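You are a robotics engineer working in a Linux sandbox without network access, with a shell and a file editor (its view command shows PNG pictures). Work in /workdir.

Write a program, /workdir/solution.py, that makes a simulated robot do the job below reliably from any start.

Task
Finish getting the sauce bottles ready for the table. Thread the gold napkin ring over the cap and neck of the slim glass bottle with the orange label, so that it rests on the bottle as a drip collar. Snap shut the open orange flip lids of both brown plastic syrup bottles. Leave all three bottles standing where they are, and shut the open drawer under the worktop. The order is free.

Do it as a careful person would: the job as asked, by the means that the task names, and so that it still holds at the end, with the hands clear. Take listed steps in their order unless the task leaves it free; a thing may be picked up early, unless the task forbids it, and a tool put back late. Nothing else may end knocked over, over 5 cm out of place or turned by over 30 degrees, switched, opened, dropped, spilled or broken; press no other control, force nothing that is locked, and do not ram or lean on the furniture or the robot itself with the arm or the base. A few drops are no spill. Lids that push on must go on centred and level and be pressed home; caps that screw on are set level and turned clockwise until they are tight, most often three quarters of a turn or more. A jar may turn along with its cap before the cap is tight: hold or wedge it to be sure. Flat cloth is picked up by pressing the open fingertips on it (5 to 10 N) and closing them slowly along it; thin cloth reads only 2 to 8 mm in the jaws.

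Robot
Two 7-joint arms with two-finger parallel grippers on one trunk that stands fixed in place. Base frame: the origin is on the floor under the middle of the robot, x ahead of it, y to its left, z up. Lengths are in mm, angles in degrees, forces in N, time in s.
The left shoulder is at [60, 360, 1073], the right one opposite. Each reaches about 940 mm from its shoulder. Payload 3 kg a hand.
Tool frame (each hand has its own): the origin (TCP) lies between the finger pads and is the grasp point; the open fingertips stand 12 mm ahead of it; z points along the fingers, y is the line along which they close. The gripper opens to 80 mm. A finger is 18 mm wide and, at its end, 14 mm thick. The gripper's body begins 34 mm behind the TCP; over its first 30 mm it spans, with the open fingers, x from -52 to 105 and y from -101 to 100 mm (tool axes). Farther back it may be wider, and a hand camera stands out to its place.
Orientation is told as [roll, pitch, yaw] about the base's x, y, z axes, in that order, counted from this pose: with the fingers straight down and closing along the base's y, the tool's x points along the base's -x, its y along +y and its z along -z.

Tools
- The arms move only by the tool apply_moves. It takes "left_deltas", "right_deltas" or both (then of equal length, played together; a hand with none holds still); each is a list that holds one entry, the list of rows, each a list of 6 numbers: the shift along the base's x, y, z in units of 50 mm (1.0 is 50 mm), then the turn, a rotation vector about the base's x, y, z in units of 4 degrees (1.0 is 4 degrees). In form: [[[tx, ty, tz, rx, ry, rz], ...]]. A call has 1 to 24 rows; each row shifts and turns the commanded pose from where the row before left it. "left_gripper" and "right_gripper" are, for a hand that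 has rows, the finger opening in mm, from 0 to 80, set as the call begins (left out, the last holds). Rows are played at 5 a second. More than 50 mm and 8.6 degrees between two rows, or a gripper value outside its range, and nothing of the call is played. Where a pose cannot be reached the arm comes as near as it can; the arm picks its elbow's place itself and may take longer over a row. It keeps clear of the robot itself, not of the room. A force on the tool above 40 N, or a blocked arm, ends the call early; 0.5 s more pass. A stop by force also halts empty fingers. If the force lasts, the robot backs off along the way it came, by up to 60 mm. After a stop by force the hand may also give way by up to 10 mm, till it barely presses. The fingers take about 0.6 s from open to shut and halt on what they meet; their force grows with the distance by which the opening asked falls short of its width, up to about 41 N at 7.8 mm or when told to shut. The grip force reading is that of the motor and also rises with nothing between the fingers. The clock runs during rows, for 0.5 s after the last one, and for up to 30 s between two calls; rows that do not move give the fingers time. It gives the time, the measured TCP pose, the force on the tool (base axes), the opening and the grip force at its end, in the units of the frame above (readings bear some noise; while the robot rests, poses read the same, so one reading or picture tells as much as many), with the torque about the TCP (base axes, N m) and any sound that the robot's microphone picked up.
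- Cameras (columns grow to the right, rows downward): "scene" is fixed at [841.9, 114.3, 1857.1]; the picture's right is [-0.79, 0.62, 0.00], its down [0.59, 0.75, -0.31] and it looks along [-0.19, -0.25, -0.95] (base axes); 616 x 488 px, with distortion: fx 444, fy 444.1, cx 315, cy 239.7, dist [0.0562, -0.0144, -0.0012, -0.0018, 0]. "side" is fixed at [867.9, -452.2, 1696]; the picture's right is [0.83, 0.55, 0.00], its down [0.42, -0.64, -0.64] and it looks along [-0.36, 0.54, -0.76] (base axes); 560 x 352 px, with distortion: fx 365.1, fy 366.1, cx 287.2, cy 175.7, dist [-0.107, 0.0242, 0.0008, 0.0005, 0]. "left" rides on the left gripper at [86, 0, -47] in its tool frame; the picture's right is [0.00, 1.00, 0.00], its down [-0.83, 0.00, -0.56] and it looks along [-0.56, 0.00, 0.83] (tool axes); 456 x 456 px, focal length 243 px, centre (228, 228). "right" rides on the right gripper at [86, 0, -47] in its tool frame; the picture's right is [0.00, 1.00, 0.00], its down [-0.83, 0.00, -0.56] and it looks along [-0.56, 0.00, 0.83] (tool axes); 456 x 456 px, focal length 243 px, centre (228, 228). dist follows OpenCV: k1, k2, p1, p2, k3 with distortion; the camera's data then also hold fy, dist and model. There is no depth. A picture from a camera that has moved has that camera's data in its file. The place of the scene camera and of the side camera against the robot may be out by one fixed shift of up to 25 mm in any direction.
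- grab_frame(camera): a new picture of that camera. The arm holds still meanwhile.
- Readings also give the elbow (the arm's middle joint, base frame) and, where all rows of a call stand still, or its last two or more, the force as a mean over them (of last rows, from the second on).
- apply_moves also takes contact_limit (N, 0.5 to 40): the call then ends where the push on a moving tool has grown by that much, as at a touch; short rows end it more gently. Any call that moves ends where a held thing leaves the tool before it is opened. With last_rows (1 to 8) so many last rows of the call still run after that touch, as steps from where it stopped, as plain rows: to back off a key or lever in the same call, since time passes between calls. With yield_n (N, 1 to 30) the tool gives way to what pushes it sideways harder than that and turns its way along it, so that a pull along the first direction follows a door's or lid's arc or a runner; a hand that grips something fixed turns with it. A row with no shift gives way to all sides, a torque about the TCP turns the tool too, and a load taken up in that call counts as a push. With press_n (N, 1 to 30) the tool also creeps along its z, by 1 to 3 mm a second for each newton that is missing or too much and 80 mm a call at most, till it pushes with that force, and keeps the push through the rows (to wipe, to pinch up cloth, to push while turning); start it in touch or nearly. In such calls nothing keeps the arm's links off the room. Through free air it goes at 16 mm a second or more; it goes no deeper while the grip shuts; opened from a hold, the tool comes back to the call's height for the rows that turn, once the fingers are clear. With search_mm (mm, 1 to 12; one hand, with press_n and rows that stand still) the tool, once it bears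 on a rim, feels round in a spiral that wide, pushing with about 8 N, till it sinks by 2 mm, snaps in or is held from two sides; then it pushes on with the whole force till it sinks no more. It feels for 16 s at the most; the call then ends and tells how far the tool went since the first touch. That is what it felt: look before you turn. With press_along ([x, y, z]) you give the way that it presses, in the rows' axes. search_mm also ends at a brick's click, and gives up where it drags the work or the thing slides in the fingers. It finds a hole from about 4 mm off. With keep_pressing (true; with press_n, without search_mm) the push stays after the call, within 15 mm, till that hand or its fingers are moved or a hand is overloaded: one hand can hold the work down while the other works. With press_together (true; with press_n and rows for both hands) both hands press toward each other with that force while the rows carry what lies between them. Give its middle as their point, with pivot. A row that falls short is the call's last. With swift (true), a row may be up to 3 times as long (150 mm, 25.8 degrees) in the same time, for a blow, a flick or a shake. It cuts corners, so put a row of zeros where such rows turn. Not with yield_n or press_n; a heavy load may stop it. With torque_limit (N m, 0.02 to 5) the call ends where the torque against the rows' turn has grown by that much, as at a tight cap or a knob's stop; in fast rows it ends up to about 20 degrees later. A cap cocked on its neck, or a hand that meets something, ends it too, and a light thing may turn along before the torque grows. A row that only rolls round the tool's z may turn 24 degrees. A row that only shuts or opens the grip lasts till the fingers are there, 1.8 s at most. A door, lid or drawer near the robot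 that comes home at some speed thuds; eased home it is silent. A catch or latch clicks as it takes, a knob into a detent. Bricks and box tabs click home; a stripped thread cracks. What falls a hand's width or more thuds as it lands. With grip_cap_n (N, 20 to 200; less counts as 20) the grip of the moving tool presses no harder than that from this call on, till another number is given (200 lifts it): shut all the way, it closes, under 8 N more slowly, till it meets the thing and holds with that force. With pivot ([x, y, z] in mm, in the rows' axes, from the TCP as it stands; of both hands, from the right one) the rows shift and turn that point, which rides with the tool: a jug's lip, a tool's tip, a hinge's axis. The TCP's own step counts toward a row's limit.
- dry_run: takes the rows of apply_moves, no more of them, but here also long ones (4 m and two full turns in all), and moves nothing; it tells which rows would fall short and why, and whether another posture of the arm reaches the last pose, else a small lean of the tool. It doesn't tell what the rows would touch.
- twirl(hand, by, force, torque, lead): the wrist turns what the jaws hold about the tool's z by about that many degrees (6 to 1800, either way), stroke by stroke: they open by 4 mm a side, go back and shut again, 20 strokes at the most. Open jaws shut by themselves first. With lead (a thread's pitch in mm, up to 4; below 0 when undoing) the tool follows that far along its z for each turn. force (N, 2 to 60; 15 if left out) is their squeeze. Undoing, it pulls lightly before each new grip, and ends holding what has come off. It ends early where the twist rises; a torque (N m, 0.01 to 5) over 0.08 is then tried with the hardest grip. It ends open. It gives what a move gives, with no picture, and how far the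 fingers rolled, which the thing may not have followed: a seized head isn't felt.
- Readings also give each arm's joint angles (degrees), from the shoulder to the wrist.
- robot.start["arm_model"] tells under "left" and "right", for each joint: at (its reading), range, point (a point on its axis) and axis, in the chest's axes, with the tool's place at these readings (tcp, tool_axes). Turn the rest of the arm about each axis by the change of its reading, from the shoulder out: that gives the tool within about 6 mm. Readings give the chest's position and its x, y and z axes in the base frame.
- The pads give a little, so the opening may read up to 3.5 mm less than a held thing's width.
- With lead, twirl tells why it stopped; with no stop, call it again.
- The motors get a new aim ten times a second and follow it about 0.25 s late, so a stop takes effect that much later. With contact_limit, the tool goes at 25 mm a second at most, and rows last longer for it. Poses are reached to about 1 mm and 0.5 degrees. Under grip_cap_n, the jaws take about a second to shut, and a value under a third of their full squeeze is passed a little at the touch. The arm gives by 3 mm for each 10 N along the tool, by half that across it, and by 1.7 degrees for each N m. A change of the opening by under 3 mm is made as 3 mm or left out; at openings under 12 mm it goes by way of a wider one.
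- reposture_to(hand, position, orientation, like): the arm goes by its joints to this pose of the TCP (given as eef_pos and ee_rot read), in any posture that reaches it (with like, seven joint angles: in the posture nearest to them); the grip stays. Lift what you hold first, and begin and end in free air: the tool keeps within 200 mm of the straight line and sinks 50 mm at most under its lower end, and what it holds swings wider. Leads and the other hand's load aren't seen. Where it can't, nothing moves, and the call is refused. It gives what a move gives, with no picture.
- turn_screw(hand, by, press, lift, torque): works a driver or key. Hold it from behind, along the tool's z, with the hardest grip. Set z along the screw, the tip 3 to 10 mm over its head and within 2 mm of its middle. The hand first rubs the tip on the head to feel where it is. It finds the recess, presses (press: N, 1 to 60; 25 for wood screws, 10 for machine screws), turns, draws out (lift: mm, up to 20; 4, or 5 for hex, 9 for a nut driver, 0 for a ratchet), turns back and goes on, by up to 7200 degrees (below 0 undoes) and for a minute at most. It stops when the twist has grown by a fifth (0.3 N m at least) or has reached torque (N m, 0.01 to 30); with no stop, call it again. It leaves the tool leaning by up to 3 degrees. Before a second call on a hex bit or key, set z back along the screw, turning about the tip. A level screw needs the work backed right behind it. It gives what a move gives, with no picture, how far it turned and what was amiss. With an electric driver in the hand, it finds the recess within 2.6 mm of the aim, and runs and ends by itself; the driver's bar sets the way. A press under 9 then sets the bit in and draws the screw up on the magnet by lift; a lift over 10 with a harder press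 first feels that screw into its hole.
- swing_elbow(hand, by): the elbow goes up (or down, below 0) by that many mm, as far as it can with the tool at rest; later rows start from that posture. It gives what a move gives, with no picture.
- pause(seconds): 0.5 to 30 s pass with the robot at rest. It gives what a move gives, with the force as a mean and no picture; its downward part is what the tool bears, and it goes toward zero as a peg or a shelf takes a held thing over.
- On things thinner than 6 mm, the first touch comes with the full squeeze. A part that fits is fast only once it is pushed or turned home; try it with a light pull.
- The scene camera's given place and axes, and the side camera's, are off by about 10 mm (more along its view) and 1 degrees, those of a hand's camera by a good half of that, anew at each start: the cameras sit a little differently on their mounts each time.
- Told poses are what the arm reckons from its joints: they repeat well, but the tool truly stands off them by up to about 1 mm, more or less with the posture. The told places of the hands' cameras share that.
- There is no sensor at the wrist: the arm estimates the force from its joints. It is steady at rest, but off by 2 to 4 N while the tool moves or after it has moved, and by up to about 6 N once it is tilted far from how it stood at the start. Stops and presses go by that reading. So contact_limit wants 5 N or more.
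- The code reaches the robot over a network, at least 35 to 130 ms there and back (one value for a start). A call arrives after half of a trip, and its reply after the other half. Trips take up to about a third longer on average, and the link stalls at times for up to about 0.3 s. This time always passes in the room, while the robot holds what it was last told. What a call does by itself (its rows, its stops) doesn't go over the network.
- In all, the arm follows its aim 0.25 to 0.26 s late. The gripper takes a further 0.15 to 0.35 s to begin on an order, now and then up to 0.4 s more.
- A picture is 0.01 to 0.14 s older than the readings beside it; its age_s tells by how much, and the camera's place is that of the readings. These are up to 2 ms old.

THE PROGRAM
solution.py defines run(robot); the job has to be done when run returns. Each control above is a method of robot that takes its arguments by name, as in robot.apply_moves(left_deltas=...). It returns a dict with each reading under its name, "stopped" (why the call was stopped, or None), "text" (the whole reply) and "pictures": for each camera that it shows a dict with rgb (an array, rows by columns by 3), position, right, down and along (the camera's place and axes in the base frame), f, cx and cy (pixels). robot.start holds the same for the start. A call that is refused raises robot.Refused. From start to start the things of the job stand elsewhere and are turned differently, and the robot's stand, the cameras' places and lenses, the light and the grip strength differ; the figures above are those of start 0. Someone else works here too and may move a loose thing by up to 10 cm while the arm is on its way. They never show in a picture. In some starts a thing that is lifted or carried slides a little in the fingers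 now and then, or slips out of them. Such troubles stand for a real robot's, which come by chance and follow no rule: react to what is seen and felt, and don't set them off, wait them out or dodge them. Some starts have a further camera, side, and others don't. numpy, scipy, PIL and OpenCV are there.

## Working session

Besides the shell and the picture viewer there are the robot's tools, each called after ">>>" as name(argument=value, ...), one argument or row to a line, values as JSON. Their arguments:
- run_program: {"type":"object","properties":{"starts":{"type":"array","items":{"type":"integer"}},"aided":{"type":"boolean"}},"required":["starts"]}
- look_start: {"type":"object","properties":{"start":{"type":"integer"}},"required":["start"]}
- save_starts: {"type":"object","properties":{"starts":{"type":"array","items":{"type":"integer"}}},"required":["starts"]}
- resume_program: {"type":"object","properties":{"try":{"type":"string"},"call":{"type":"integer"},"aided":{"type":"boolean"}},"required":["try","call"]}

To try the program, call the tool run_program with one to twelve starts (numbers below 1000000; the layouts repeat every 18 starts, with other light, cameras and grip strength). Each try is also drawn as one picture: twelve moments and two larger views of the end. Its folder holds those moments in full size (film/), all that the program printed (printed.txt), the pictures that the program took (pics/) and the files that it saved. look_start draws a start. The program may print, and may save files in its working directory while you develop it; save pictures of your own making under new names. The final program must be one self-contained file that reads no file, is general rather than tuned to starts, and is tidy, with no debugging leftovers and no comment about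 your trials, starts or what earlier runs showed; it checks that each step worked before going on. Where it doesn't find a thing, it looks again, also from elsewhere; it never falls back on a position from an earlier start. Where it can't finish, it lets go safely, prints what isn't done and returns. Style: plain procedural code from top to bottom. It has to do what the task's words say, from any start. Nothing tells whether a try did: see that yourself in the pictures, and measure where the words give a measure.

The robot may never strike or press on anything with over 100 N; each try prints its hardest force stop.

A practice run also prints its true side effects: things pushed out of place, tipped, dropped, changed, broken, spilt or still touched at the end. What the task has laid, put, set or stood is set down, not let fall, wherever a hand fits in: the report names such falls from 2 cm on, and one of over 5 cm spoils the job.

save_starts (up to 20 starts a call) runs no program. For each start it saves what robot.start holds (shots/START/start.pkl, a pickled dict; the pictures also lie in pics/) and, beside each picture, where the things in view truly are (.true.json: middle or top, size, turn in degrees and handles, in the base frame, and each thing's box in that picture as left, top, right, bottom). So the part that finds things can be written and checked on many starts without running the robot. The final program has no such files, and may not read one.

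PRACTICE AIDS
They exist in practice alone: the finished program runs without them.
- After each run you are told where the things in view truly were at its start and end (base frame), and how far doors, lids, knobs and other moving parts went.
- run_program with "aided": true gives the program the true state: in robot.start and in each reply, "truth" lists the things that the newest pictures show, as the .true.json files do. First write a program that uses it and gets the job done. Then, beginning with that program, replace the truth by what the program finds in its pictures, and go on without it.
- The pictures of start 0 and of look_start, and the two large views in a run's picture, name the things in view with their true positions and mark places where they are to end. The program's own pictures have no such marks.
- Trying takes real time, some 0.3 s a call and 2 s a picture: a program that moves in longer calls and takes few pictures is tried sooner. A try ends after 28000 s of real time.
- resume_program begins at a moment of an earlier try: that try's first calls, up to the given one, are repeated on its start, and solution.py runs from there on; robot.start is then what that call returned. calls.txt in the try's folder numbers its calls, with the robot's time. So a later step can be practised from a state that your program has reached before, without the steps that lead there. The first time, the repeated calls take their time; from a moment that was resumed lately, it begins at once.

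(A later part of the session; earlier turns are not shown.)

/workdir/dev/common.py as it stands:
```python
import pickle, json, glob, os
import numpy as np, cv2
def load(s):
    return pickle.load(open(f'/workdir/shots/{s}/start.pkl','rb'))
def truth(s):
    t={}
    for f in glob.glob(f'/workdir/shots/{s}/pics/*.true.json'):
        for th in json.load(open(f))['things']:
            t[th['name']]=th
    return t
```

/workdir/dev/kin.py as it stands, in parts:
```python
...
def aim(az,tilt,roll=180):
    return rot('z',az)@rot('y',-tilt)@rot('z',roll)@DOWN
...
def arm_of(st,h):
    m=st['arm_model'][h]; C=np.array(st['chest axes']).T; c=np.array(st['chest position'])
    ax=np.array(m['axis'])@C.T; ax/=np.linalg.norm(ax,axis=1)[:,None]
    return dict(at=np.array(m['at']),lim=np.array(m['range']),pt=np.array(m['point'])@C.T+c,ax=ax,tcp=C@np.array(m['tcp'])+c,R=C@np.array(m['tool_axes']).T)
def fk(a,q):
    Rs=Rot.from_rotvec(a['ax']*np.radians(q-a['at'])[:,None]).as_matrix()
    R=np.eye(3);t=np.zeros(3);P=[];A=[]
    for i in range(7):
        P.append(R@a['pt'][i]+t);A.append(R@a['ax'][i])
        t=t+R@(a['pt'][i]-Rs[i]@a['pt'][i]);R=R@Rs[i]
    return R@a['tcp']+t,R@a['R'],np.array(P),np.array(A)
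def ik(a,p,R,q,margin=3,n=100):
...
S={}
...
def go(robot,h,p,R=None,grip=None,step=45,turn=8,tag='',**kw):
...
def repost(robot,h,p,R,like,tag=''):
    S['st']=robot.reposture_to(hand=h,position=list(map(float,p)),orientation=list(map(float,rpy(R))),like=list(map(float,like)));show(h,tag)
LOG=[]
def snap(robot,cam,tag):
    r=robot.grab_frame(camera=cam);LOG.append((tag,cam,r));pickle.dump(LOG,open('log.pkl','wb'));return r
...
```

```bash
cd /workdir/dev; cat > plan0.py <<'EOF'
from kin import *
from common import *
def unit(deg): return np.array([np.cos(np.radians(deg)),np.sin(np.radians(deg)),0])
def bearing(v): return np.degrees(np.arctan2(v[1],v[0]))
def wrap(a): return (a+180)%360-180
def hand_balls(opening):
    b=[(0,s*(opening/2+o),z,r) for s in(-1,1) for o,z,r in((7,3,13),(14,-18,16))]
    b+=[(0,y,z,34) for y in(-72,-36,0,36,72) for z in(-62,-95)]
    b+=[(86,0,-62,30),(55,0,-85,25),(0,-60,-130,42),(0,60,-130,42)]+[(0,0,z,50) for z in(-130,-190,-245)]
    return np.array(b,float)
def balls(a,q,opening):
    p,R,P,A=fk(a,q);hb=hand_balls(opening)
    w,e=P[5],P[3]
    arm=[np.r_[w,58],np.r_[w+75*A[5],58]]+[np.r_[w+(e-w)*t+s*A[5],r] for t,s,r in((.2,75,55),(.4,55,55),(.6,0,65),(.8,0,70),(1,0,90))]
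    return np.c_[hb[:,:3]@R.T+p,hb[:,3]],np.array(arm)
def clearance(a,q,opening,posts,top):
    hb,ab=balls(a,q,opening);B=np.vstack([hb,ab])
    c=(ab[:,2]-ab[:,3]).min()-top
    for x,y,z,r in posts:
        d=np.hypot(np.maximum(np.hypot(B[:,0]-x,B[:,1]-y)-r,0),np.maximum(B[:,2]-z,0))-B[:,3]
        c=min(c,d.min())
    return c
def seed(a,h,p):
    s=-1 if h=='left' else 1
    return np.array([s*bearing(p-a['pt'][0]),15,0,110,0,20,-180.])
def layout(s):
    t=truth(s);g=np.array(t['tangy sauce bottle']['centre']);c=np.array(t['napkin ring']['centre'])
    inward=-np.array(t['top end drawer']['axis']);inward/=np.linalg.norm(inward);left=np.cross([0,0,1],inward)
    syr=[np.array(t[n+'maple flavour bottle flip lid']['pivot'])+19*left for n in('','second ')]
    return g,c,syr,inward,np.array(t['top end drawer']['handles'][0])
if __name__=='__main__':
  for s in range(18):
    st=load(s);g,c,syr,inward,hd=layout(s)
    posts=[(g[0],g[1],1025,23),(g[0],g[1],1096,15)]+[(p[0],p[1],1088,33) for p in syr]
    for h in('left','right'):
        a=arm_of(st,h);dg=np.linalg.norm((g-a['pt'][0])[:2])
        if dg>945: continue
        line=''
        for d in range(-60,76,10) if h=='left' else range(60,-76,-10):
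            R=aim(bearing(c-a['pt'][0])+d,45);p=c+[0,0,5]
            q,e=ik(a,p+[0,0,230],R,seed(a,h,p),margin=5)
            for dz in(170,110,50,0):
                q,e2=ik(a,p+[0,0,dz],R,q,margin=5);e=max(e,e2)
            line+='   X' if e>1 else '%4d'%clearance(a,q,70,posts,910)
        print('%2d %5s glass %d ring %d rad-in %4d'%(s,h,dg,np.linalg.norm((c-a['pt'][0])[:2]),bearing(c-a['pt'][0])-bearing(inward)),line)
EOF
time python3 plan0.py
```

```text
 0  left glass 728 ring 698 rad-in   -8    X  18  17  17  18  19  21  23  19  14   3 -10 -25 -34
 0 right glass 754 ring 924 rad-in   41    X   X   X   X   X   X   X   X   X   X   X   X   X   X
 1  left glass 867 ring 807 rad-in  -26    X   X -12   1  15  27  37  46  47  45  43  42  42  40
 1 right glass 923 ring 812 rad-in   26    X   X  20  25  36  42  42  27  26  33  40  39  30   X
 2  left glass 631 ring 451 rad-in  -17    X  11  23  28  29   X   X   X  63 104 102  88  77  67
 3 right glass 942 ring 751 rad-in   29    X   X  31  43  50  50  45  25  32  44  52  57  62  67
 4  left glass 728 ring 793 rad-in  -37    X   X  28  28  28  28  45  53  70  85  95 102  88  74
 4 right glass 918 ring 677 rad-in   20    X  32  42  50  50  49  45  36  77  72  72  74  77  80
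 5  left glass 431 ring 588 rad-in  -15    X -50 -46 -42 -42 -37 -25 -14  -6 -11 -15   1  17  13
 5 right glass 912 ring 1132 rad-in   18    X   X   X   X   X   X   X   X   X   X   X   X   X   X
 6  left glass 707 ring 771 rad-in   -9    X   X  26  24  19  11  -2 -17 -31 -34 -34 -42 -42 -42
 6 right glass 737 ring 967 rad-in   38    X   X   X   X   X   X   X   X   X   X   X   X   X   X
 7  left glass 891 ring 785 rad-in  -33    X   X  28  28  28  28  45  54  71  87  88  76  62  48
 8 right glass 897 ring 727 rad-in   24    X   X   0  11  24  38  45  25  39  51  58  63  64  64
 9  left glass 925 ring 792 rad-in  -29    X   X  28  28  28  28  45  53  64  65  67  69  65  58
 9 right glass 860 ring 764 rad-in   25    X   X  22  36  50  50  45  26  30  41  49  55  60  63
10  left glass 857 ring 657 rad-in   -8    X  28  28  28  29  39  45  57  59  54  43  28  14   0
10 right glass 899 ring 899 rad-in   43    X   X   X   X  -1  11  25  30  25   X   X   X   X   X
11  left glass 530 ring 448 rad-in   -1    X   0  -1  -2   X   X   X   X   0   1   2  -4 -12 -22
12  left glass 838 ring 729 rad-in  -18    X   X  16  28  29  28  45  60  64  49  35  23  13   4
12 right glass 836 ring 849 rad-in   35    X   X   X -11   0  11  19  28  25  29  35  41   X   X
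13  left glass 628 ring 509 rad-in  -33    X   1  28  28  28   X   X   X  61  61  61  62  54  40
14  left glass 704 ring 842 rad-in  -43    X   X   X  10  28  28  45  51  63  76  86  86   X   X
14 right glass 768 ring 620 rad-in   12    X  50  50  50  50  50  45  86  87  88  87  87  82  67
15  left glass 727 ring 625 rad-in   -6    X  28  28  28  28  29  45  58  58  60  50  41  30  17
15 right glass 837 ring 901 rad-in   46    X   X   X   X  14  26  38  30  26   X   X   X   X   X
16  left glass 898 ring 710 rad-in  -19    X   X -15   0  13  28  33  37  35  33  32  31  31  32
16 right glass 876 ring 823 rad-in   35    X   X  36  34  33  32  31  27  26  32  36  36  30   X
17  left glass 766 ring 713 rad-in  -29    X   X  27  29  29  28  25  21   7  -6 -21 -34 -34 -34
17 right glass 684 ring 727 rad-in   30    X   X -39 -42 -42 -34 -34 -34 -21  -6   8  21  25  31
real	0m8.407s
user	0m8.507s
sys	0m0.056s
```

```bash
cd /workdir/dev; cat > e6.py <<'EOF'
def run(robot):
    st=S['st']=robot.start;h='left';a=arm_of(st,h)
    R=aim(0,45);p=np.array([700,200,1230.])
    q,e=ik(a,p,R,[10,0,0,90,0,45,-180])
    repost(robot,h,p,R,q,'flip')
    go(robot,'right',[560,-130,1310],aim(90,55,0))
    for hh,tt,ro in((0,45,180),(-45,45,180),(0,45,90),(0,0,180)):
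        go(robot,h,[700,200,1230],aim(hh,tt,ro))
        r=snap(robot,'right','hand');r['state']={k:v for k,v in S['st'].items() if k!='truth'}
        pickle.dump(LOG,open('log.pkl','wb'))
EOF
cat kin.py e6.py > ../solution.py
```

```text
(no output)
```

>>> run_program(
  starts=[7],
)

```text
start 7: the program ran to its end; ended at 19 s after 10 calls; force stops 0; side effects: none; picture: runs/007_start7/film.png
truly, at the start (base frame, mm): napkin ring middle [713.0, -76.0, 924.0], turned -156.0 degrees; tangy sauce bottle middle [912.0, 97.0, 1001.0], turned 82.0 degrees; top end drawer middle [703.0, -258.0, 796.0], slid to 140.0 (shut 0.0, open 420.0); maple flavour bottle flip lid middle [820.0, 156.0, 1094.0], turned to 110.0 degrees (shut 0.0, open 150.0); second maple flavour bottle flip lid middle [830.0, -224.0, 1094.0], turned to 110.0 degrees (shut 0.0, open 150.0); maple flavour bottle middle [820.0, 185.0, 993.0], turned 180.0 degrees; lid middle [912.0, 97.0, 1087.0], turned 82.0 degrees; maple flavour bottle middle [830.0, -195.0, 993.0], turned 180.0 degrees
truly, at the end (base frame, mm): napkin ring middle [713.0, -76.0, 924.0], turned -156.0 degrees; tangy sauce bottle middle [912.0, 97.0, 1001.0], turned 82.0 degrees; top end drawer middle [703.0, -258.0, 796.0], slid to 140.0 (shut 0.0, open 420.0); maple flavour bottle flip lid middle [820.0, 156.0, 1094.0], turned to 110.0 degrees (shut 0.0, open 150.0); second maple flavour bottle flip lid middle [830.0, -224.0, 1094.0], turned to 110.0 degrees (shut 0.0, open 150.0); lid middle [912.0, 97.0, 1087.0], turned 82.0 degrees; maple flavour bottle middle [820.0, 185.0, 993.0], turned 180.0 degrees; maple flavour bottle middle [830.0, -195.0, 993.0], turned 180.0 degrees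; hob plus key middle [715.0, 500.0, 915.0], slid to -0.0 (shut 0.0, open 2.0)
truly, parts that move: top end drawer slides from 0 (shut) to 420 (open) mm: 140 at the start, 140 to 140 on the way, 140 at the end; maple flavour bottle flip lid turns from 0 (shut) to 150 (open) degrees: 110 at the start, 110 to 110 on the way, 110 at the end; second maple flavour bottle flip lid turns from 0 (shut) to 150 (open) degrees: 110 at the start, 110 to 110 on the way, 110 at the end; hob plus key slides from 0 (shut) to 2 (open) mm: -0 at the start, -0 to -0 on the way, -0 at the end
flip t 4.7 [700.4, 200.0, 1229.7] [0.0, 44.9, -180.0] F [0.0, -1.3, -1.3] w 80.0 q [9, -2, 6, 115, -23, 26, -148]  
 t 7.9 [560.4, -129.8, 1309.8] [-0.2, -55.0, 90.2] F [-2.1, -1.6, 2.5] w 80.0 q [14, -10, -5, 108, 55, 78, -91]  
 t 8.7 [700.1, 200.0, 1230.1] [0.1, 45.0, -179.9] F [1.0, -0.7, -0.8] w 80.0 q [9, -2, 6, 115, -23, 26, -148]  
 t 12.8 [700.1, 199.7, 1230.0] [-0.1, 45.1, 134.5] F [0.3, -1.2, 0.9] w 80.0 q [112, -55, -78, 108, -51, 44, -183]  
 t 15.3 [700.5, 199.5, 1228.2] [-45.5, 0.4, 90.5] F [1.7, 0.6, -2.8] w 80.0 q [116, -52, -73, 110, -88, 64, -209]  
 t 18.6 [699.7, 201.0, 1231.1] [0.4, -0.2, 179.7] F [0.0, -0.2, -1.1] w 80.0 q [149, -47, -94, 63, -48, 105, -144]
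```

```bash
cd /workdir/dev; cat > ov.py <<'EOF'
from plan0 import *
import sys
L=pickle.load(open(sys.argv[1]+'/log.pkl','rb'));a=arm_of(load(7),'left');ims=[]
for tag,cam,r in L:
    v=r['pictures'][cam];im=cv2.resize(v['rgb'][:,:,::-1],None,fx=1.7,fy=1.7,interpolation=cv2.INTER_CUBIC)
    hb,ab=balls(a,np.array(r['state']['left_joint angles']),80)
    for b in np.vstack([hb,ab]):
        d=b[:3]-v['position'];z=d@v['along']
        if z>10: cv2.circle(im,(int(1.7*(228+v['f']*(d@v['right'])/z)),int(1.7*(228+v['f']*(d@v['down'])/z))),int(1.7*v['f']*b[3]/z),(0,255,0),1)
    ims.append(im[::-1,::-1])
cv2.imwrite('/tmp/v.png',np.vstack([np.hstack(ims[:2]),np.hstack(ims[2:])]))
EOF
python3 ov.py $(ls -d ../runs/* | tail -1)
```

```text
(no output)
```

View /tmp/v.png

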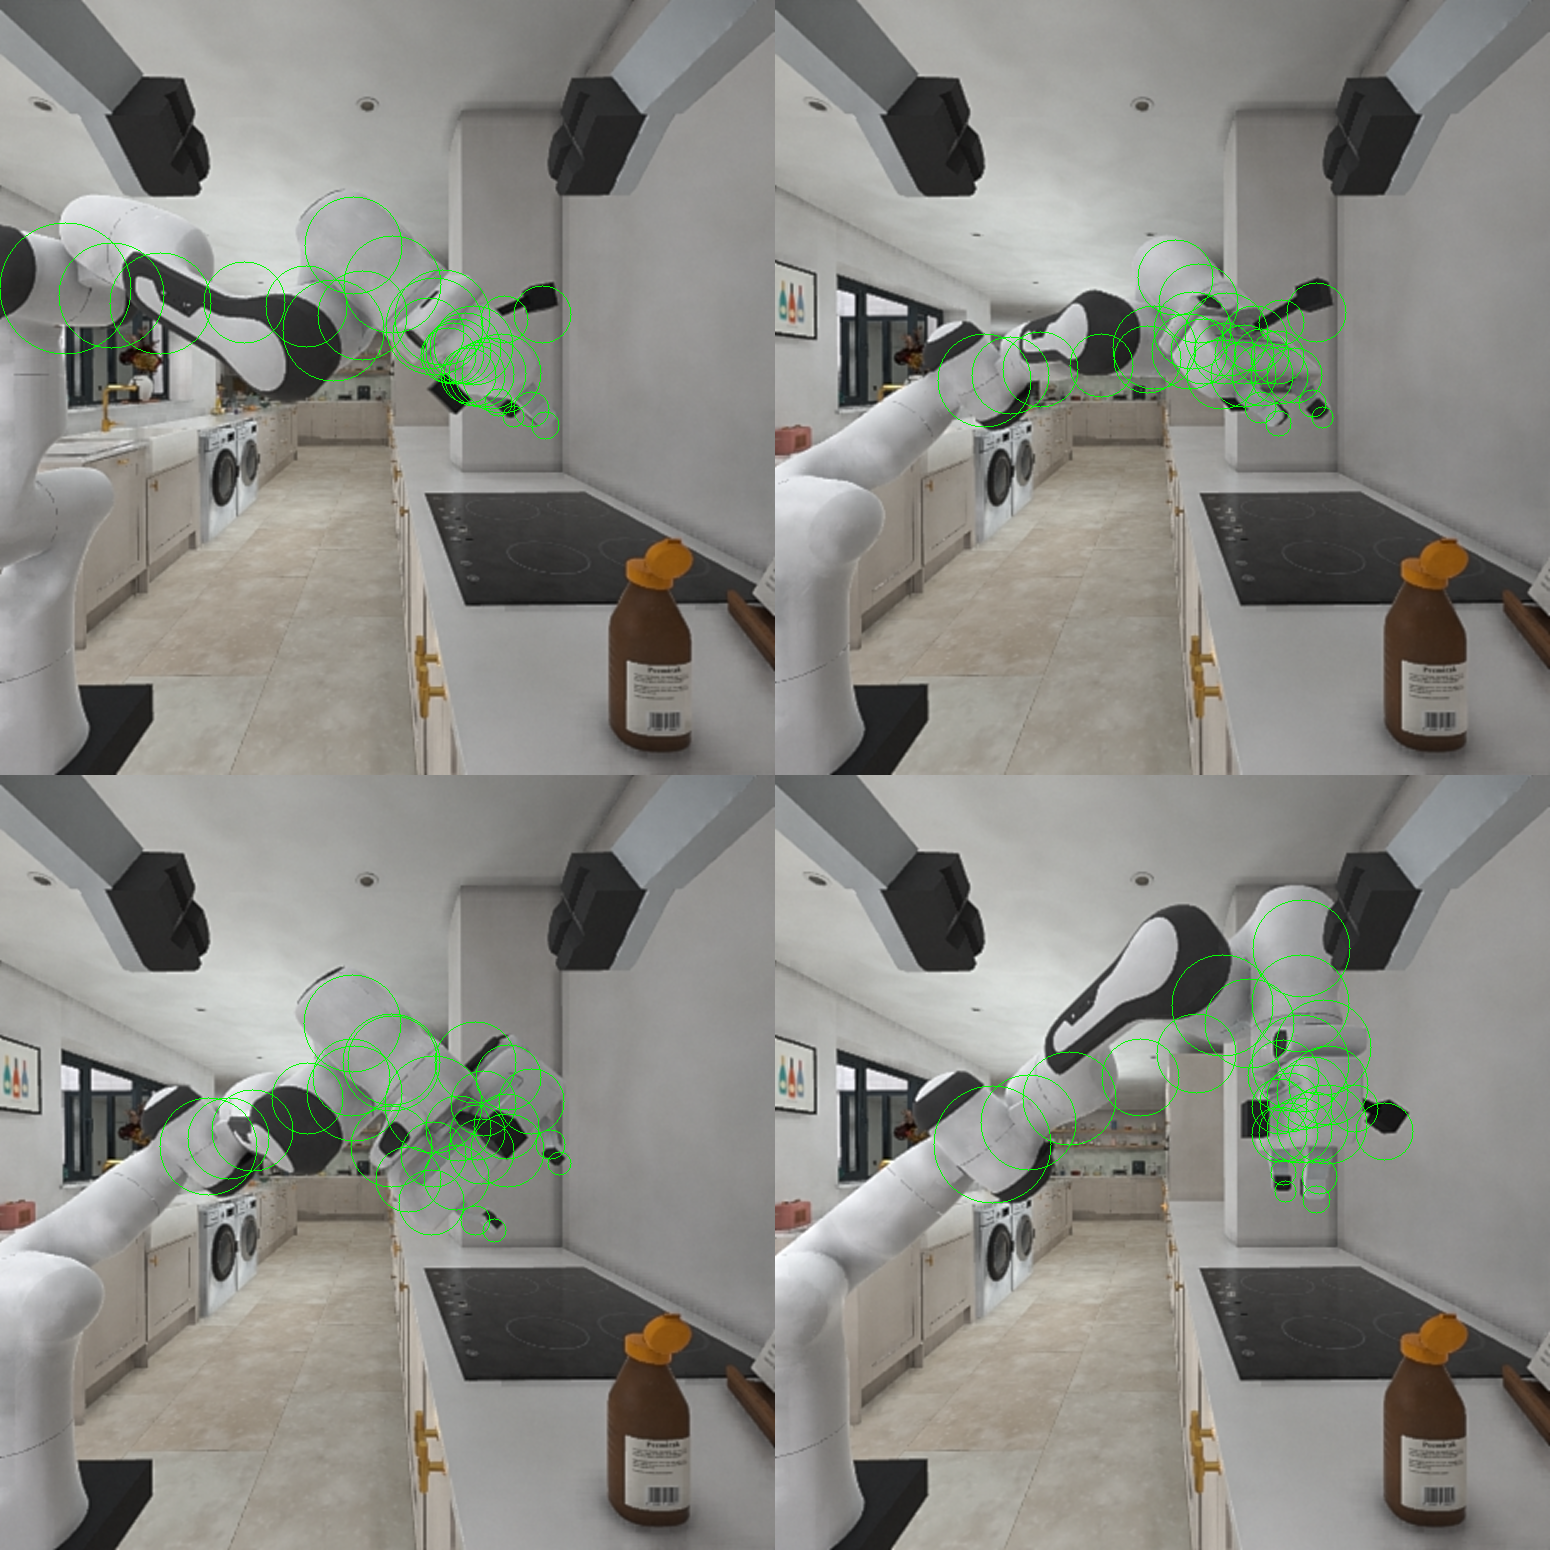

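```bash
cd /workdir/dev; cat > p_motion.py <<'EOF'
import cv2
import numpy as np
from scipy.optimize import least_squares
from scipy.spatial.transform import Rotation

HANDS = ("left", "right")
UP = np.array([0.0, 0.0, 1.0])
FINGERS_DOWN = np.diag([-1.0, 1.0, -1.0])

RING_R, RING_BORE, RING_H = 23.0, 19.0, 28.0
GLASS_H, GLASS_CAP_R, GLASS_CAP_H, COLLAR_H = 186.0, 14.0, 18.0, 122.0
SYRUP_H, SYRUP_CAP_R, SYRUP_CAP_H, LID_H = 166.0, 19.0, 13.0, 9.0

now = {}      # the latest readings
arms = {}     # each arm's joints, rest pose and camera correction
room = {}     # what has been found


class Trouble(Exception):
    """A step did not work."""


def turn(axes, degrees):
    return Rotation.from_euler(axes, degrees, degrees=True).as_matrix()


def level(degrees):
    return np.array([np.cos(np.radians(degrees)), np.sin(np.radians(degrees)), 0.0])


def bearing(vector):
    return np.degrees(np.arctan2(vector[1], vector[0]))


def wrap(degrees):
    return (degrees + 180) % 360 - 180


def apart(a, b):
    return float(np.hypot(a[0] - b[0], a[1] - b[1]))


def attitude(heading, tilt, roll=180):
    """Tool axes with the fingers leaning toward heading; roll 180 puts the camera on top."""
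    return turn("z", heading) @ turn("y", -tilt) @ turn("z", roll) @ FINGERS_DOWN


def tool(hand):
    return np.array(now[hand + "_eef_pos"], float), turn("xyz", now[hand + "_ee_rot"]) @ FINGERS_DOWN


def read_arm(start, hand):
    model = start["arm_model"][hand]
    chest, axes = np.array(start["chest position"]), np.array(start["chest axes"]).T
    points = np.array(model["point"]) @ axes.T + chest
    directions = np.array(model["axis"]) @ axes.T
    tcp = axes @ model["tcp"] + chest
    facing = bearing(tcp - points[0])
    return dict(at=np.array(model["at"]), range=np.array(model["range"]), points=points, shoulder=points[0],
                directions=directions / np.linalg.norm(directions, axis=1)[:, None], tcp=tcp,
                axes=axes @ np.array(model["tool_axes"]).T, outward=1 if hand == "left" else -1,
                facing=facing, camera_shift=np.zeros(3), resting=False, rolled=False)


def forward(hand, joints):
    """TCP, tool axes, and each joint's point and axis at these joint angles."""
    arm = arms[hand]
    steps = Rotation.from_rotvec(arm["directions"] * np.radians(joints - arm["at"])[:, None]).as_matrix()
    rot, shift, points, axes = np.eye(3), np.zeros(3), [], []
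    for point, direction, step in zip(arm["points"], arm["directions"], steps):
        points.append(rot @ point + shift)
        axes.append(rot @ direction)
        shift, rot = shift + rot @ (point - step @ point), rot @ step
    return rot @ arm["tcp"] + shift, rot @ arm["axes"], np.array(points), np.array(axes)


def posture(hand, pos, rot, joints=None):
    """Joint angles for a pose, near the given ones or with the elbow up; None if out of reach."""
    arm = arms[hand]
    low, high = arm["range"][:, 0] + 4, arm["range"][:, 1] - 4
    low[3] = 29
    if joints is None:
        radial = bearing(pos - arm["shoulder"])
        roll = arm["outward"] * wrap(bearing(rot[:, 1]) - 90 - radial)
        joints = np.array([-arm["outward"] * radial, 15, 0, 105, 0, 45, (roll - 119) % 360 - 241])
    joints = np.clip(joints, low, high)
    for _ in range(40):
        p, r, points, axes = forward(hand, joints)
        error = np.r_[pos - p, 200 * Rotation.from_matrix(rot @ r.T).as_rotvec()]
        if np.linalg.norm(error) < 0.5:
            return joints
        jacobian = np.vstack([np.cross(axes, p - points).T, 200 * axes.T])
        for _ in range(2):
            step = np.degrees(jacobian.T @ np.linalg.solve(jacobian @ jacobian.T + 60 * np.eye(6), error))
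            jacobian[:, ((joints <= low) & (step < 0)) | ((joints >= high) & (step > 0))] = 0
        joints = np.clip(joints + step * min(1, 20 / max(np.abs(step).max(), 1e-9)), low, high)
    return None


def elbow_swing(hand, joints):
    """How far the elbow stands outward of the upright plane through shoulder and wrist."""
    points = forward(hand, joints)[2]
    return arms[hand]["outward"] * (points[3] - points[0]) @ level(bearing(points[5] - points[0]) + 90)


def posts():
    """The bottles as upright cylinders: x, y, top, radius."""
    top, found = room["top"], []
    if "glass" in room:
        found += [(*room["glass"][:2], top + h, r) for h, r in ((125, 23), (GLASS_H, 15))]
    for bottle in room["syrups"]:
        cap, hinge = bottle["cap"], level(bottle["hinge"])
        found += [(*(cap + side * np.cross(UP, hinge))[:2], top + 122, 23) for side in (-13, 13)]
        found += [(*cap[:2], top + h, r) for h, r in ((140, 28), (SYRUP_H + LID_H, 20))]
        if not bottle["shut"]:
            found.append((*(cap + 26 * hinge)[:2], cap[2] + 42, 18))
    return np.array(found).reshape(-1, 4)


def clearance(hand, joints, opening, cylinders):
    """The least gap from the hand and the forearm, taken as balls, to the cylinders and the worktop."""
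    pos, rot, points, axes = forward(hand, joints)
    balls = [(0, side * (opening / 2 + y), z, r) for side in (-1, 1) for y, z, r in ((7, 3, 12), (13, -20, 14))]
    balls += [(0, y, z, r) for y in range(-78, 79, 26) for z, r in ((-56, 26), (-88, 32))]
    balls += [(90, 0, -60, 23), (55, 0, -75, 16), (-34, 0, -72, 27), (0, -62, -130, 36), (0, 62, -130, 36)]
    balls = np.array(balls + [(0, 0, z, 50) for z in (-135, -190, -245)], float)
    balls[:, :3] = balls[:, :3] @ rot.T + pos
    wrist, forearm, inner = points[5], points[3] - points[5], -arms[hand]["outward"] * axes[5]
    links = np.array([[*(wrist + along * forearm + side * inner), r] for along, side, r in
                      ((0, 0, 56), (0, 75, 58), (0.2, 80, 52), (0.4, 60, 52), (0.6, 10, 66), (0.8, 0, 70), (1, 0, 90))])
    balls = np.vstack([balls, links])[:, None]
    beside = np.hypot(balls[..., 0] - cylinders[:, 0], balls[..., 1] - cylinders[:, 1]) - cylinders[:, 3]
    gaps = np.hypot(np.maximum(beside, 0), np.maximum(balls[..., 2] - cylinders[:, 2], 0)) - balls[..., 3]
    return min(gaps.min(initial=1e3), (links[:, 2] - links[:, 3]).min() - room["top"] + 15)


def travel_height():
    return room["top"] + GLASS_H + 70


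def within_reach(hand, pos, rot):
    """The position, drawn back toward the shoulder as far as the arm needs."""
    pos = np.array(pos, float)
    for _ in range(40):
        if posture(hand, pos, rot) is not None:
            break
        pos -= 12 * level(bearing(pos - arms[hand]["shoulder"]))
    return pos


def choose(options, opening, cylinders, ample=22, least=4):
    """Of the options (hand, rot, path and their cost), the cheapest with ample room, else the roomiest."""
    best = None
    for option in sorted(options, key=lambda o: o["cost"]):
        hand, rot, path = option["hand"], option["rot"], option["path"]
        if max(np.linalg.norm(p - arms[hand]["shoulder"]) for p in path) > 945:
            continue
        joints, gap = None, 1e3
        for pos in path:
            joints = posture(hand, pos, rot, joints)
            if joints is None or not -170 < elbow_swing(hand, joints) < 110:
                break
            gap = min(gap, clearance(hand, joints, opening, cylinders))
        else:
            option.update(gap=gap, joints=joints, worth=min(gap, ample) - option["cost"] / 10)
            if gap >= least and (best is None or option["worth"] > best["worth"]):
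                best = option
        if best is not None and best["worth"] >= ample - option["cost"] / 10:
            break
    return best


def stances(hand, pos, tilts):
    """Ways to stand the hand, camera on top, at a place: straight out from the shoulder is the cheapest."""
    arm = arms[hand]
    radial = bearing(pos - arm["shoulder"])
    for tilt in tilts:
        for swing in (-12, -6, 0, 6, 14, 22, 30, 40, 50, 60, 70):
            heading = radial + arm["outward"] * swing
            if abs(wrap(heading - room["inward"])) < 75:
                cost = abs(swing - 6) * (1 if swing > 0 else 2) + 2 * abs(tilt - tilts[0])
                yield dict(hand=hand, heading=heading, tilt=tilt, rot=attitude(heading, tilt), cost=cost)


def note(reply):
    now.update(reply)
    now["stopped"], now["text"] = reply["stopped"], reply["text"]


def follow(robot, hand, poses, step=40, grip=None, **limits):
    """Move the tool along straight lines through the poses; True if nothing stopped it."""
    pos, rot = tool(hand)
    rows = []
    for next_pos, next_rot in poses:
        shift = np.asarray(next_pos, float) - pos
        spin = np.degrees(Rotation.from_matrix(next_rot @ rot.T).as_rotvec())
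        count = int(np.ceil(max(np.linalg.norm(shift) / step, np.linalg.norm(spin) / 6, 1)))
        rows += [(np.r_[shift / 50, spin / 4] / count).tolist()] * count
        pos, rot = pos + shift, next_rot
    if grip is not None:
        limits[hand + "_gripper"] = grip
    heard = ""
    for first in range(0, len(rows), 24):
        note(robot.apply_moves(**{hand + "_deltas": [rows[first:first + 24]]}, **limits))
        heard += " ".join(line for line in now["text"].split("\n") if line.startswith("heard"))
        if now["stopped"]:
            break
    now["heard"] = heard
    trace(hand, poses[-1][0], limits)
    return not now["stopped"]


def move(robot, hand, pos, rot=None, **options):
    return follow(robot, hand, [(pos, tool(hand)[1] if rot is None else rot)], **options)


def go(robot, hand, pos, rot=None, **options):
    """A move through free air that has to arrive."""
    if not move(robot, hand, pos, rot, **options) or np.linalg.norm(tool(hand)[0] - pos) > 6:
        raise Trouble("the %s hand did not get where it should" % hand)


def set_grip(robot, hand, opening, **limits):
    note(robot.apply_moves(**{hand + "_deltas": [[[0] * 6]], hand + "_gripper": opening}, **limits))
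    return now[hand + "_gripper_width"]


def swing_to(robot, hand, pos, rot, joints=None):
    """Go by the joints to a pose in free air."""
    joints = posture(hand, pos, rot) if joints is None else joints
    if joints is None:
        raise Trouble("the %s arm cannot take the pose" % hand)
    angles = Rotation.from_matrix(rot @ FINGERS_DOWN).as_euler("xyz", degrees=True)
    note(robot.reposture_to(hand=hand, position=pos.tolist(), orientation=angles.tolist(), like=joints.tolist()))
    trace(hand, pos, 'swing')


def rise(robot, hand, height):
    pos, rot = tool(hand)
    if pos[2] < height - 5:
        target = within_reach(hand, np.r_[pos[:2], height], rot)
        move(robot, hand, target)


def rest(robot, hand):
    """Fold the arm away, high and near its shoulder."""
    arm = arms[hand]
    if not arm["resting"]:
        rise(robot, hand, travel_height() + 70)
        swing_to(robot, hand, arm["shoulder"] + 320 * level(arm["facing"]) + 330 * UP, attitude(arm["facing"], 0, 0))
        arm.update(resting=True, rolled=False)


def bring_over(robot, hand, pos, rot, above=0):
    """Put the other arm away and bring this hand over a place, above the bottles."""
    arm = arms[hand]
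    rest(robot, HANDS[hand == "left"])
    rolled = rot[:, 0] @ level(bearing(pos - arm["shoulder"])) > 0
    if rolled != arm["rolled"]:
        rise(robot, hand, travel_height() + 70)
        ready = arm["shoulder"] + 520 * level(arm["facing"]) + 220 * UP
        swing_to(robot, hand, ready, attitude(arm["facing"], 45 * rolled, 180 * rolled))
    arm.update(resting=False, rolled=rolled)
    rise(robot, hand, travel_height())
    go(robot, hand, within_reach(hand, np.r_[pos[:2], travel_height() + above], rot), rot)
EOF
cat > p_trace.py <<'EOF'
import pickle
LOG=[];TR=open('trace.txt','w')
def say(*a):
    print(*[np.round(x,1).tolist() if isinstance(x,(np.ndarray,float,np.floating)) else x for x in a],file=TR);TR.flush()
def trace(h,target,extra=''):
    q=np.array(now[h+'_joint angles'])
    say('  ',h[0],now['t'],now[h+'_eef_pos'],'err',float(np.linalg.norm(tool(h)[0]-target)),'q',[round(x) for x in q],'sw',round(elbow_swing(h,q)),'F',now[h+'_wrist_force'],'w',now[h+'_gripper_width'],extra or '',(now['stopped'] or '')[:70],[l[:110] for l in now['text'].split('\n') if not l.startswith(('left_','right_','left joints','right joints','t:','chest','stopped'))] or '')
def keep(tag,cam,r):
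    LOG.append((tag,cam,dict(r,state={k:v for k,v in now.items() if k not in('truth','pictures','arm_model')})));pickle.dump(LOG,open('log.pkl','wb'))
EOF
cat > a1.py <<'EOF'
def snap(robot,cam,tag,name=None):
    r=robot.grab_frame(camera=cam);keep(tag,cam,r)
    for t in r['truth']:
        if t['name']==name:
            say('   >',name,t['centre'],t.get('tilt'),t.get('now'));return t
def lowest_edge(rot):
    return rot@np.array([-9*np.sign(rot[2,0]),0,12])
def drawer(robot,handle):
    inward=level(room['inward']);hand='right';rest(robot,'left')
    R=attitude(room['inward'],0,0)
    go(robot,hand,handle-10*inward+170*UP,R,grip=80);snap(robot,hand,'drawer')
    def at(d):
        for tilt in (30,25,20,15,10,5,0):
            R=attitude(room['inward'],tilt,0);p=handle+d*inward-R@np.array([-9,0,6])
            q=posture(hand,p,R)
            if q is not None and q[3]<161 and q[5]>-20: break
        return p,R
    p,R=at(-35)
    go(robot,hand,p+80*UP,R);snap(robot,hand,'drawer')
    go(robot,hand,p+15*UP,R);snap(robot,hand,'drawer');set_grip(robot,hand,0);go(robot,hand,p,R)
    for step,limit in((10,15),(1.5,30)):
        d0=(tool(hand)[0]+tool(hand)[1]@np.array([-9,0,6])-handle)@inward
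        follow(robot,hand,[at(d) for d in np.arange(d0+20,260,20)],step=step,contact_limit=limit)
        snap(robot,hand,'pushed','top end drawer')
    p,R=tool(hand)
    go(robot,hand,p-60*inward,R,grip=80);snap(robot,hand,'shut','top end drawer')
    go(robot,hand,p-80*inward+150*UP,attitude(room['inward'],10,0))
def lid(robot,b,name):
    cap,h=b['cap'],level(b['hinge']);opts=[]
    for hand in HANDS:
        for o in stances(hand,cap,(40,30,50)):
            c=abs(o['rot'][:,1]@h);e=lowest_edge(o['rot'])
            o['path']=[cap+u*h+z*UP-e for u,z in((72,26),(12,25),(-14*(1-c),19),(-14*(1-c),LID_H))]
            o['cost']+=150*(1-c)+apart(cap,arms[hand]['shoulder'])/10-70
            opts.append(o)
    others=np.array([p for p in posts() if apart(p,cap)>35])
    o=choose(opts,0,others);say('lid',o['hand'],o['heading'],o['tilt'],o['gap'],o['joints'])
    hand,R,path=o['hand'],o['rot'],o['path'];back=level(o['heading'])
    bring_over(robot,hand,cap-40*back-45*h,R,30);set_grip(robot,hand,80);snap(robot,hand,'lid')
    go(robot,hand,within_reach(hand,cap-30*back+45*h+80*UP,R));snap(robot,hand,'lid')
    go(robot,hand,path[0]+40*UP,grip=0);go(robot,hand,path[0],contact_limit=8,step=15)
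    follow(robot,hand,[(p,R) for p in path[1:3]],step=5,contact_limit=10)
    for limit in (12,22,32):
        move(robot,hand,path[3]-14*UP,R,step=1.5,contact_limit=limit)
        if 'click' in now['heard']:break
    go(robot,hand,within_reach(hand,cap-30*back+70*UP,R),R,grip=80);snap(robot,hand,'lidshut',name);b['shut']=True
def ring_plan(c):
    g=room['glass'];opts=[]
    for hand in HANDS:
        for tilts in((45,50,40,55),):
            for o in stances(hand,c,tilts):
                d=apart(g,arms[hand]['shoulder'])
                o['ahead']=8 if d>925 else 3
                if d>945 or (d>900 and o['tilt']<50) or (d>925 and o['tilt']<55): continue
                p=c-o['ahead']*level(o['heading'])+5*UP
                o['path']=[p+z*UP for z in(160,80,0)]
                o['cost']+=max(0,d-850)/2
                opts.append(o)
    o=choose(opts,66,posts());say('ring',o and (o['hand'],round(o['heading']),o['tilt'],round(o['gap']),o['joints'].round()));return o
def ring(robot,c):
    for _ in range(4):
        o=ring_plan(c)
        if o is None: return
        hand,R=o['hand'],o['rot']
        bring_over(robot,hand,o['path'][0],R);set_grip(robot,hand,80)
        moved=False
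        for z in(None,90,35):
            if z: go(robot,hand,o['path'][-1]+z*UP,R,step=25)
            t=snap(robot,hand,'ring','napkin ring');c1=np.array(t['centre']) if t else c
            if apart(c1,c)>4: c=c1;moved=True;break
        if not moved:break
    set_grip(robot,hand,66)
    move(robot,hand,o['path'][-1],R,step=5,contact_limit=7);snap(robot,hand,'ringlow','napkin ring')
    say('gap now',clearance(hand,np.array(now[hand+'_joint angles']),66,posts()))
    say('width',set_grip(robot,hand,0),now[hand+'_gripper_force'])
    t=snap(robot,hand,'held','napkin ring');p,R=tool(hand);off=R.T@(np.array(t['centre'])-p)
    g=room['glass'];opts=[]
    for s in stances(hand,g,(o['tilt'],o['tilt']+3,o['tilt']+6)):
        s['path']=[g+z*UP-s['rot']@off for z in(20,-20,COLLAR_H-GLASS_H)];opts.append(s)
    s=choose(opts,46,np.array([p for p in posts() if apart(p,g)>5]));say('thread',s and(round(s['heading']),s['tilt'],round(s['gap'])))
    for p,R in((within_reach(hand,np.r_[p[:2],g[2]+45],R),R),(within_reach(hand,s['path'][0]+25*UP,s['rot']),s['rot']),(s['path'][0]+3*UP,s['rot'])):
        ok=move(robot,hand,p,R,step=25);snap(robot,hand,'held','napkin ring')
        if not ok or now[hand+'_gripper_width']<30:
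            robot.pause(seconds=3);snap(robot,hand,'lost','napkin ring');snap(robot,'scene','lost','napkin ring');return
    move(robot,hand,s['path'][2]-8*UP,R,step=4,contact_limit=6);snap(robot,hand,'on','napkin ring')
    set_grip(robot,hand,70);p,R=tool(hand)
    go(robot,hand,p-70*R[:,2],R);snap(robot,hand,'done','napkin ring');rest(robot,hand)
def run(robot):
    note(robot.start);T={t['name']:t for t in robot.start['truth']}
    for hand in HANDS: arms[hand]=read_arm(robot.start,hand)
    inward=-np.array(T['top end drawer']['axis']);inward/=np.linalg.norm(inward);left=np.cross(UP,inward)
    names=[n+'maple flavour bottle flip lid' for n in('','second ')]
    room.update(top=910,inward=bearing(inward),glass=np.r_[T['tangy sauce bottle']['centre'][:2],1096],
        syrups=[dict(cap=np.array(T[n]['pivot'])+19*left-UP,hinge=bearing(-left),shut=False) for n in names])
    for f,a in((drawer,[np.array(T['top end drawer']['handles'][0])]),(lid,[room['syrups'][1],names[1]]),(lid,[room['syrups'][0],names[0]]),(ring,[np.array(T['napkin ring']['centre'])])):
        try: f(robot,*a)
        except Exception as e: say('FAIL',f.__name__,repr(e));print('FAIL',f.__name__,repr(e)[:150])
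EOF
cat p_motion.py p_trace.py a1.py > ../solution.py; python3 -c "import ast;ast.parse(open('../solution.py').read())"
```

```text
(no output)
```

>>> run_program(
  starts=[3,11],
  aided=true,
)

```text
start 3: the program ran to its end; ended at 114 s after 61 calls; force stops 1, the hardest at 40 N; side effects: napkin ring is still touched; picture: runs/008_start3/film.png
truly, at the start (base frame, mm): napkin ring middle [712.0, 14.0, 924.0], turned 49.0 degrees; tangy sauce bottle middle [939.0, -20.0, 1001.0], turned 137.0 degrees; top end drawer middle [703.0, -208.0, 796.0], slid to 140.0 (shut 0.0, open 420.0); maple flavour bottle flip lid middle [820.0, 206.0, 1094.0], turned to 110.0 degrees (shut 0.0, open 150.0); second maple flavour bottle flip lid middle [830.0, -174.0, 1094.0], turned to 110.0 degrees (shut 0.0, open 150.0)
truly, at the end (base frame, mm): napkin ring middle [712.0, 14.0, 924.0], turned 49.0 degrees; tangy sauce bottle middle [939.0, -20.0, 1001.0], turned 137.0 degrees; top end drawer middle [843.0, -208.0, 796.0], slid to 0.0 (shut 0.0, open 420.0); maple flavour bottle flip lid middle [820.0, 235.0, 1083.0], turned to 5.6 degrees (shut 0.0, open 150.0); second maple flavour bottle flip lid middle [830.0, -145.0, 1081.0], turned to -0.0 degrees (shut 0.0, open 150.0); maple flavour bottle middle [830.0, -145.0, 993.0], turned 180.0 degrees; coaster middle [762.0, -186.0, 806.0], turned -90.0 degrees; coaster middle [762.0, -186.0, 799.0], turned -90.0 degrees; coaster middle [762.0, -186.0, 792.0], turned -90.0 degrees; coaster middle [761.0, -186.0, 785.0], turned -90.0 degrees; maple flavour bottle middle [820.0, 235.0, 993.0], turned -179.0 degrees; lid middle [939.0, -20.0, 1087.0], turned 137.0 degrees; coaster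 middle [764.0, -307.0, 806.0], turned -85.0 degrees; coaster middle [764.0, -307.0, 799.0], turned -85.0 degrees; coaster middle [764.0, -307.0, 792.0], turned -85.0 degrees; coaster middle [759.0, -307.0, 785.0], turned -85.0 degrees
truly, parts that move: top end drawer slides from 0 (shut) to 420 (open) mm: 140 at the start, -0 to 140 on the way, 0 at the end; maple flavour bottle flip lid turns from 0 (shut) to 150 (open) degrees: 110 at the start, 3.8 to 110 on the way, 5.6 at the end; second maple flavour bottle flip lid turns from 0 (shut) to 150 (open) degrees: 110 at the start, -0 to 110 on the way, -0 at the end; third end drawer slides from 0 (shut) to 420 (open) mm: 0 at the start, 0 to 0 on the way, 0 at the end; second end drawer slides from 0 (shut) to 420 (open) mm: 0 at the start, 0 to 0 on the way, 0 at the end; blender speed dial turns from 0 (shut) to 120 (open) degrees: 0 at the start, 0 to 0 on the way, 0 at the end; hob plus key slides from 0 (shut) to 2 (open) mm: -0 at the start, -0 to -0 on the way, -0 at the end; hob minus key slides from 0 (shut) to 2 (open) mm: -0 at the start, -0 to -0 on the way, -0 at the end
FAIL lid Trouble('the left hand did not get where it should')
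FAIL ring TypeError("'NoneType' object is not subscriptable")

start 11: the program ran to its end; ended at 87 s after 63 calls; force stops 1, the hardest at 42 N; side effects: syrup bottle tipped; syrup bottle was pushed out of place; picture: runs/008_start11/film.png
truly, at the start (base frame, mm): napkin ring middle [384.0, 670.0, 924.0], turned -134.0 degrees; tangy sauce bottle middle [511.0, 639.0, 1001.0], turned 31.0 degrees; top end drawer middle [680.0, 315.0, 796.0], slid to 140.0 (shut 0.0, open 420.0); maple flavour bottle flip lid middle [469.0, 690.0, 1094.0], turned to 110.0 degrees (shut 0.0, open 150.0); second maple flavour bottle flip lid middle [745.0, 429.0, 1094.0], turned to 110.0 degrees (shut 0.0, open 150.0); lid middle [511.0, 639.0, 1087.0], turned 31.0 degrees; maple flavour bottle middle [449.0, 711.0, 993.0], turned -135.0 degrees; maple flavour bottle middle [725.0, 449.0, 993.0], turned -135.0 degrees
truly, at the end (base frame, mm): napkin ring middle [384.0, 670.0, 924.0], turned -134.0 degrees; tangy sauce bottle middle [511.0, 639.0, 1001.0], turned 31.0 degrees; top end drawer middle [779.0, 414.0, 796.0], slid to -0.0 (shut 0.0, open 420.0); maple flavour bottle flip lid middle [449.0, 711.0, 1081.0], turned to -0.0 degrees (shut 0.0, open 150.0); second maple flavour bottle flip lid middle [578.0, 583.0, 968.0], turned to 136.5 degrees (shut 0.0, open 150.0); lid middle [511.0, 639.0, 1087.0], turned 31.0 degrees; maple flavour bottle middle [449.0, 711.0, 993.0], turned -135.0 degrees; hob plus key middle [152.0, 859.0, 915.0], slid to -0.0 (shut 0.0, open 2.0); maple flavour bottle middle [649.0, 519.0, 933.0], turned -133.0 degrees; open cookbook middle [626.0, 944.0, 1046.0], turned -67.0 degrees; cookbook stand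 middle [612.0, 938.0, 1029.0], turned -67.0 degrees
truly, parts that move: top end drawer slides from 0 (shut) to 420 (open) mm: 140 at the start, -0 to 140 on the way, -0 at the end; maple flavour bottle flip lid turns from 0 (shut) to 150 (open) degrees: 110 at the start, -0 to 110 on the way, -0 at the end; second maple flavour bottle flip lid turns from 0 (shut) to 150 (open) degrees: 110 at the start, 110 to 136.5 on the way, 136.5 at the end; third end drawer slides from 0 (shut) to 420 (open) mm: 0 at the start, 0 to 0 on the way, 0 at the end; blender speed dial turns from 0 (shut) to 120 (open) degrees: 0 at the start, 0 to 0 on the way, 0 at the end; hob plus key slides from 0 (shut) to 2 (open) mm: -0 at the start, -0 to -0 on the way, -0 at the end; hob minus key slides from 0 (shut) to 2 (open) mm: -0 at the start, -0 to -0 on the way, -0 at the end; right pan cupboard door turns from 0 (shut) to 100 (open) degrees: 0 at the start, 0 to 0 on the way, 0 at the end
```

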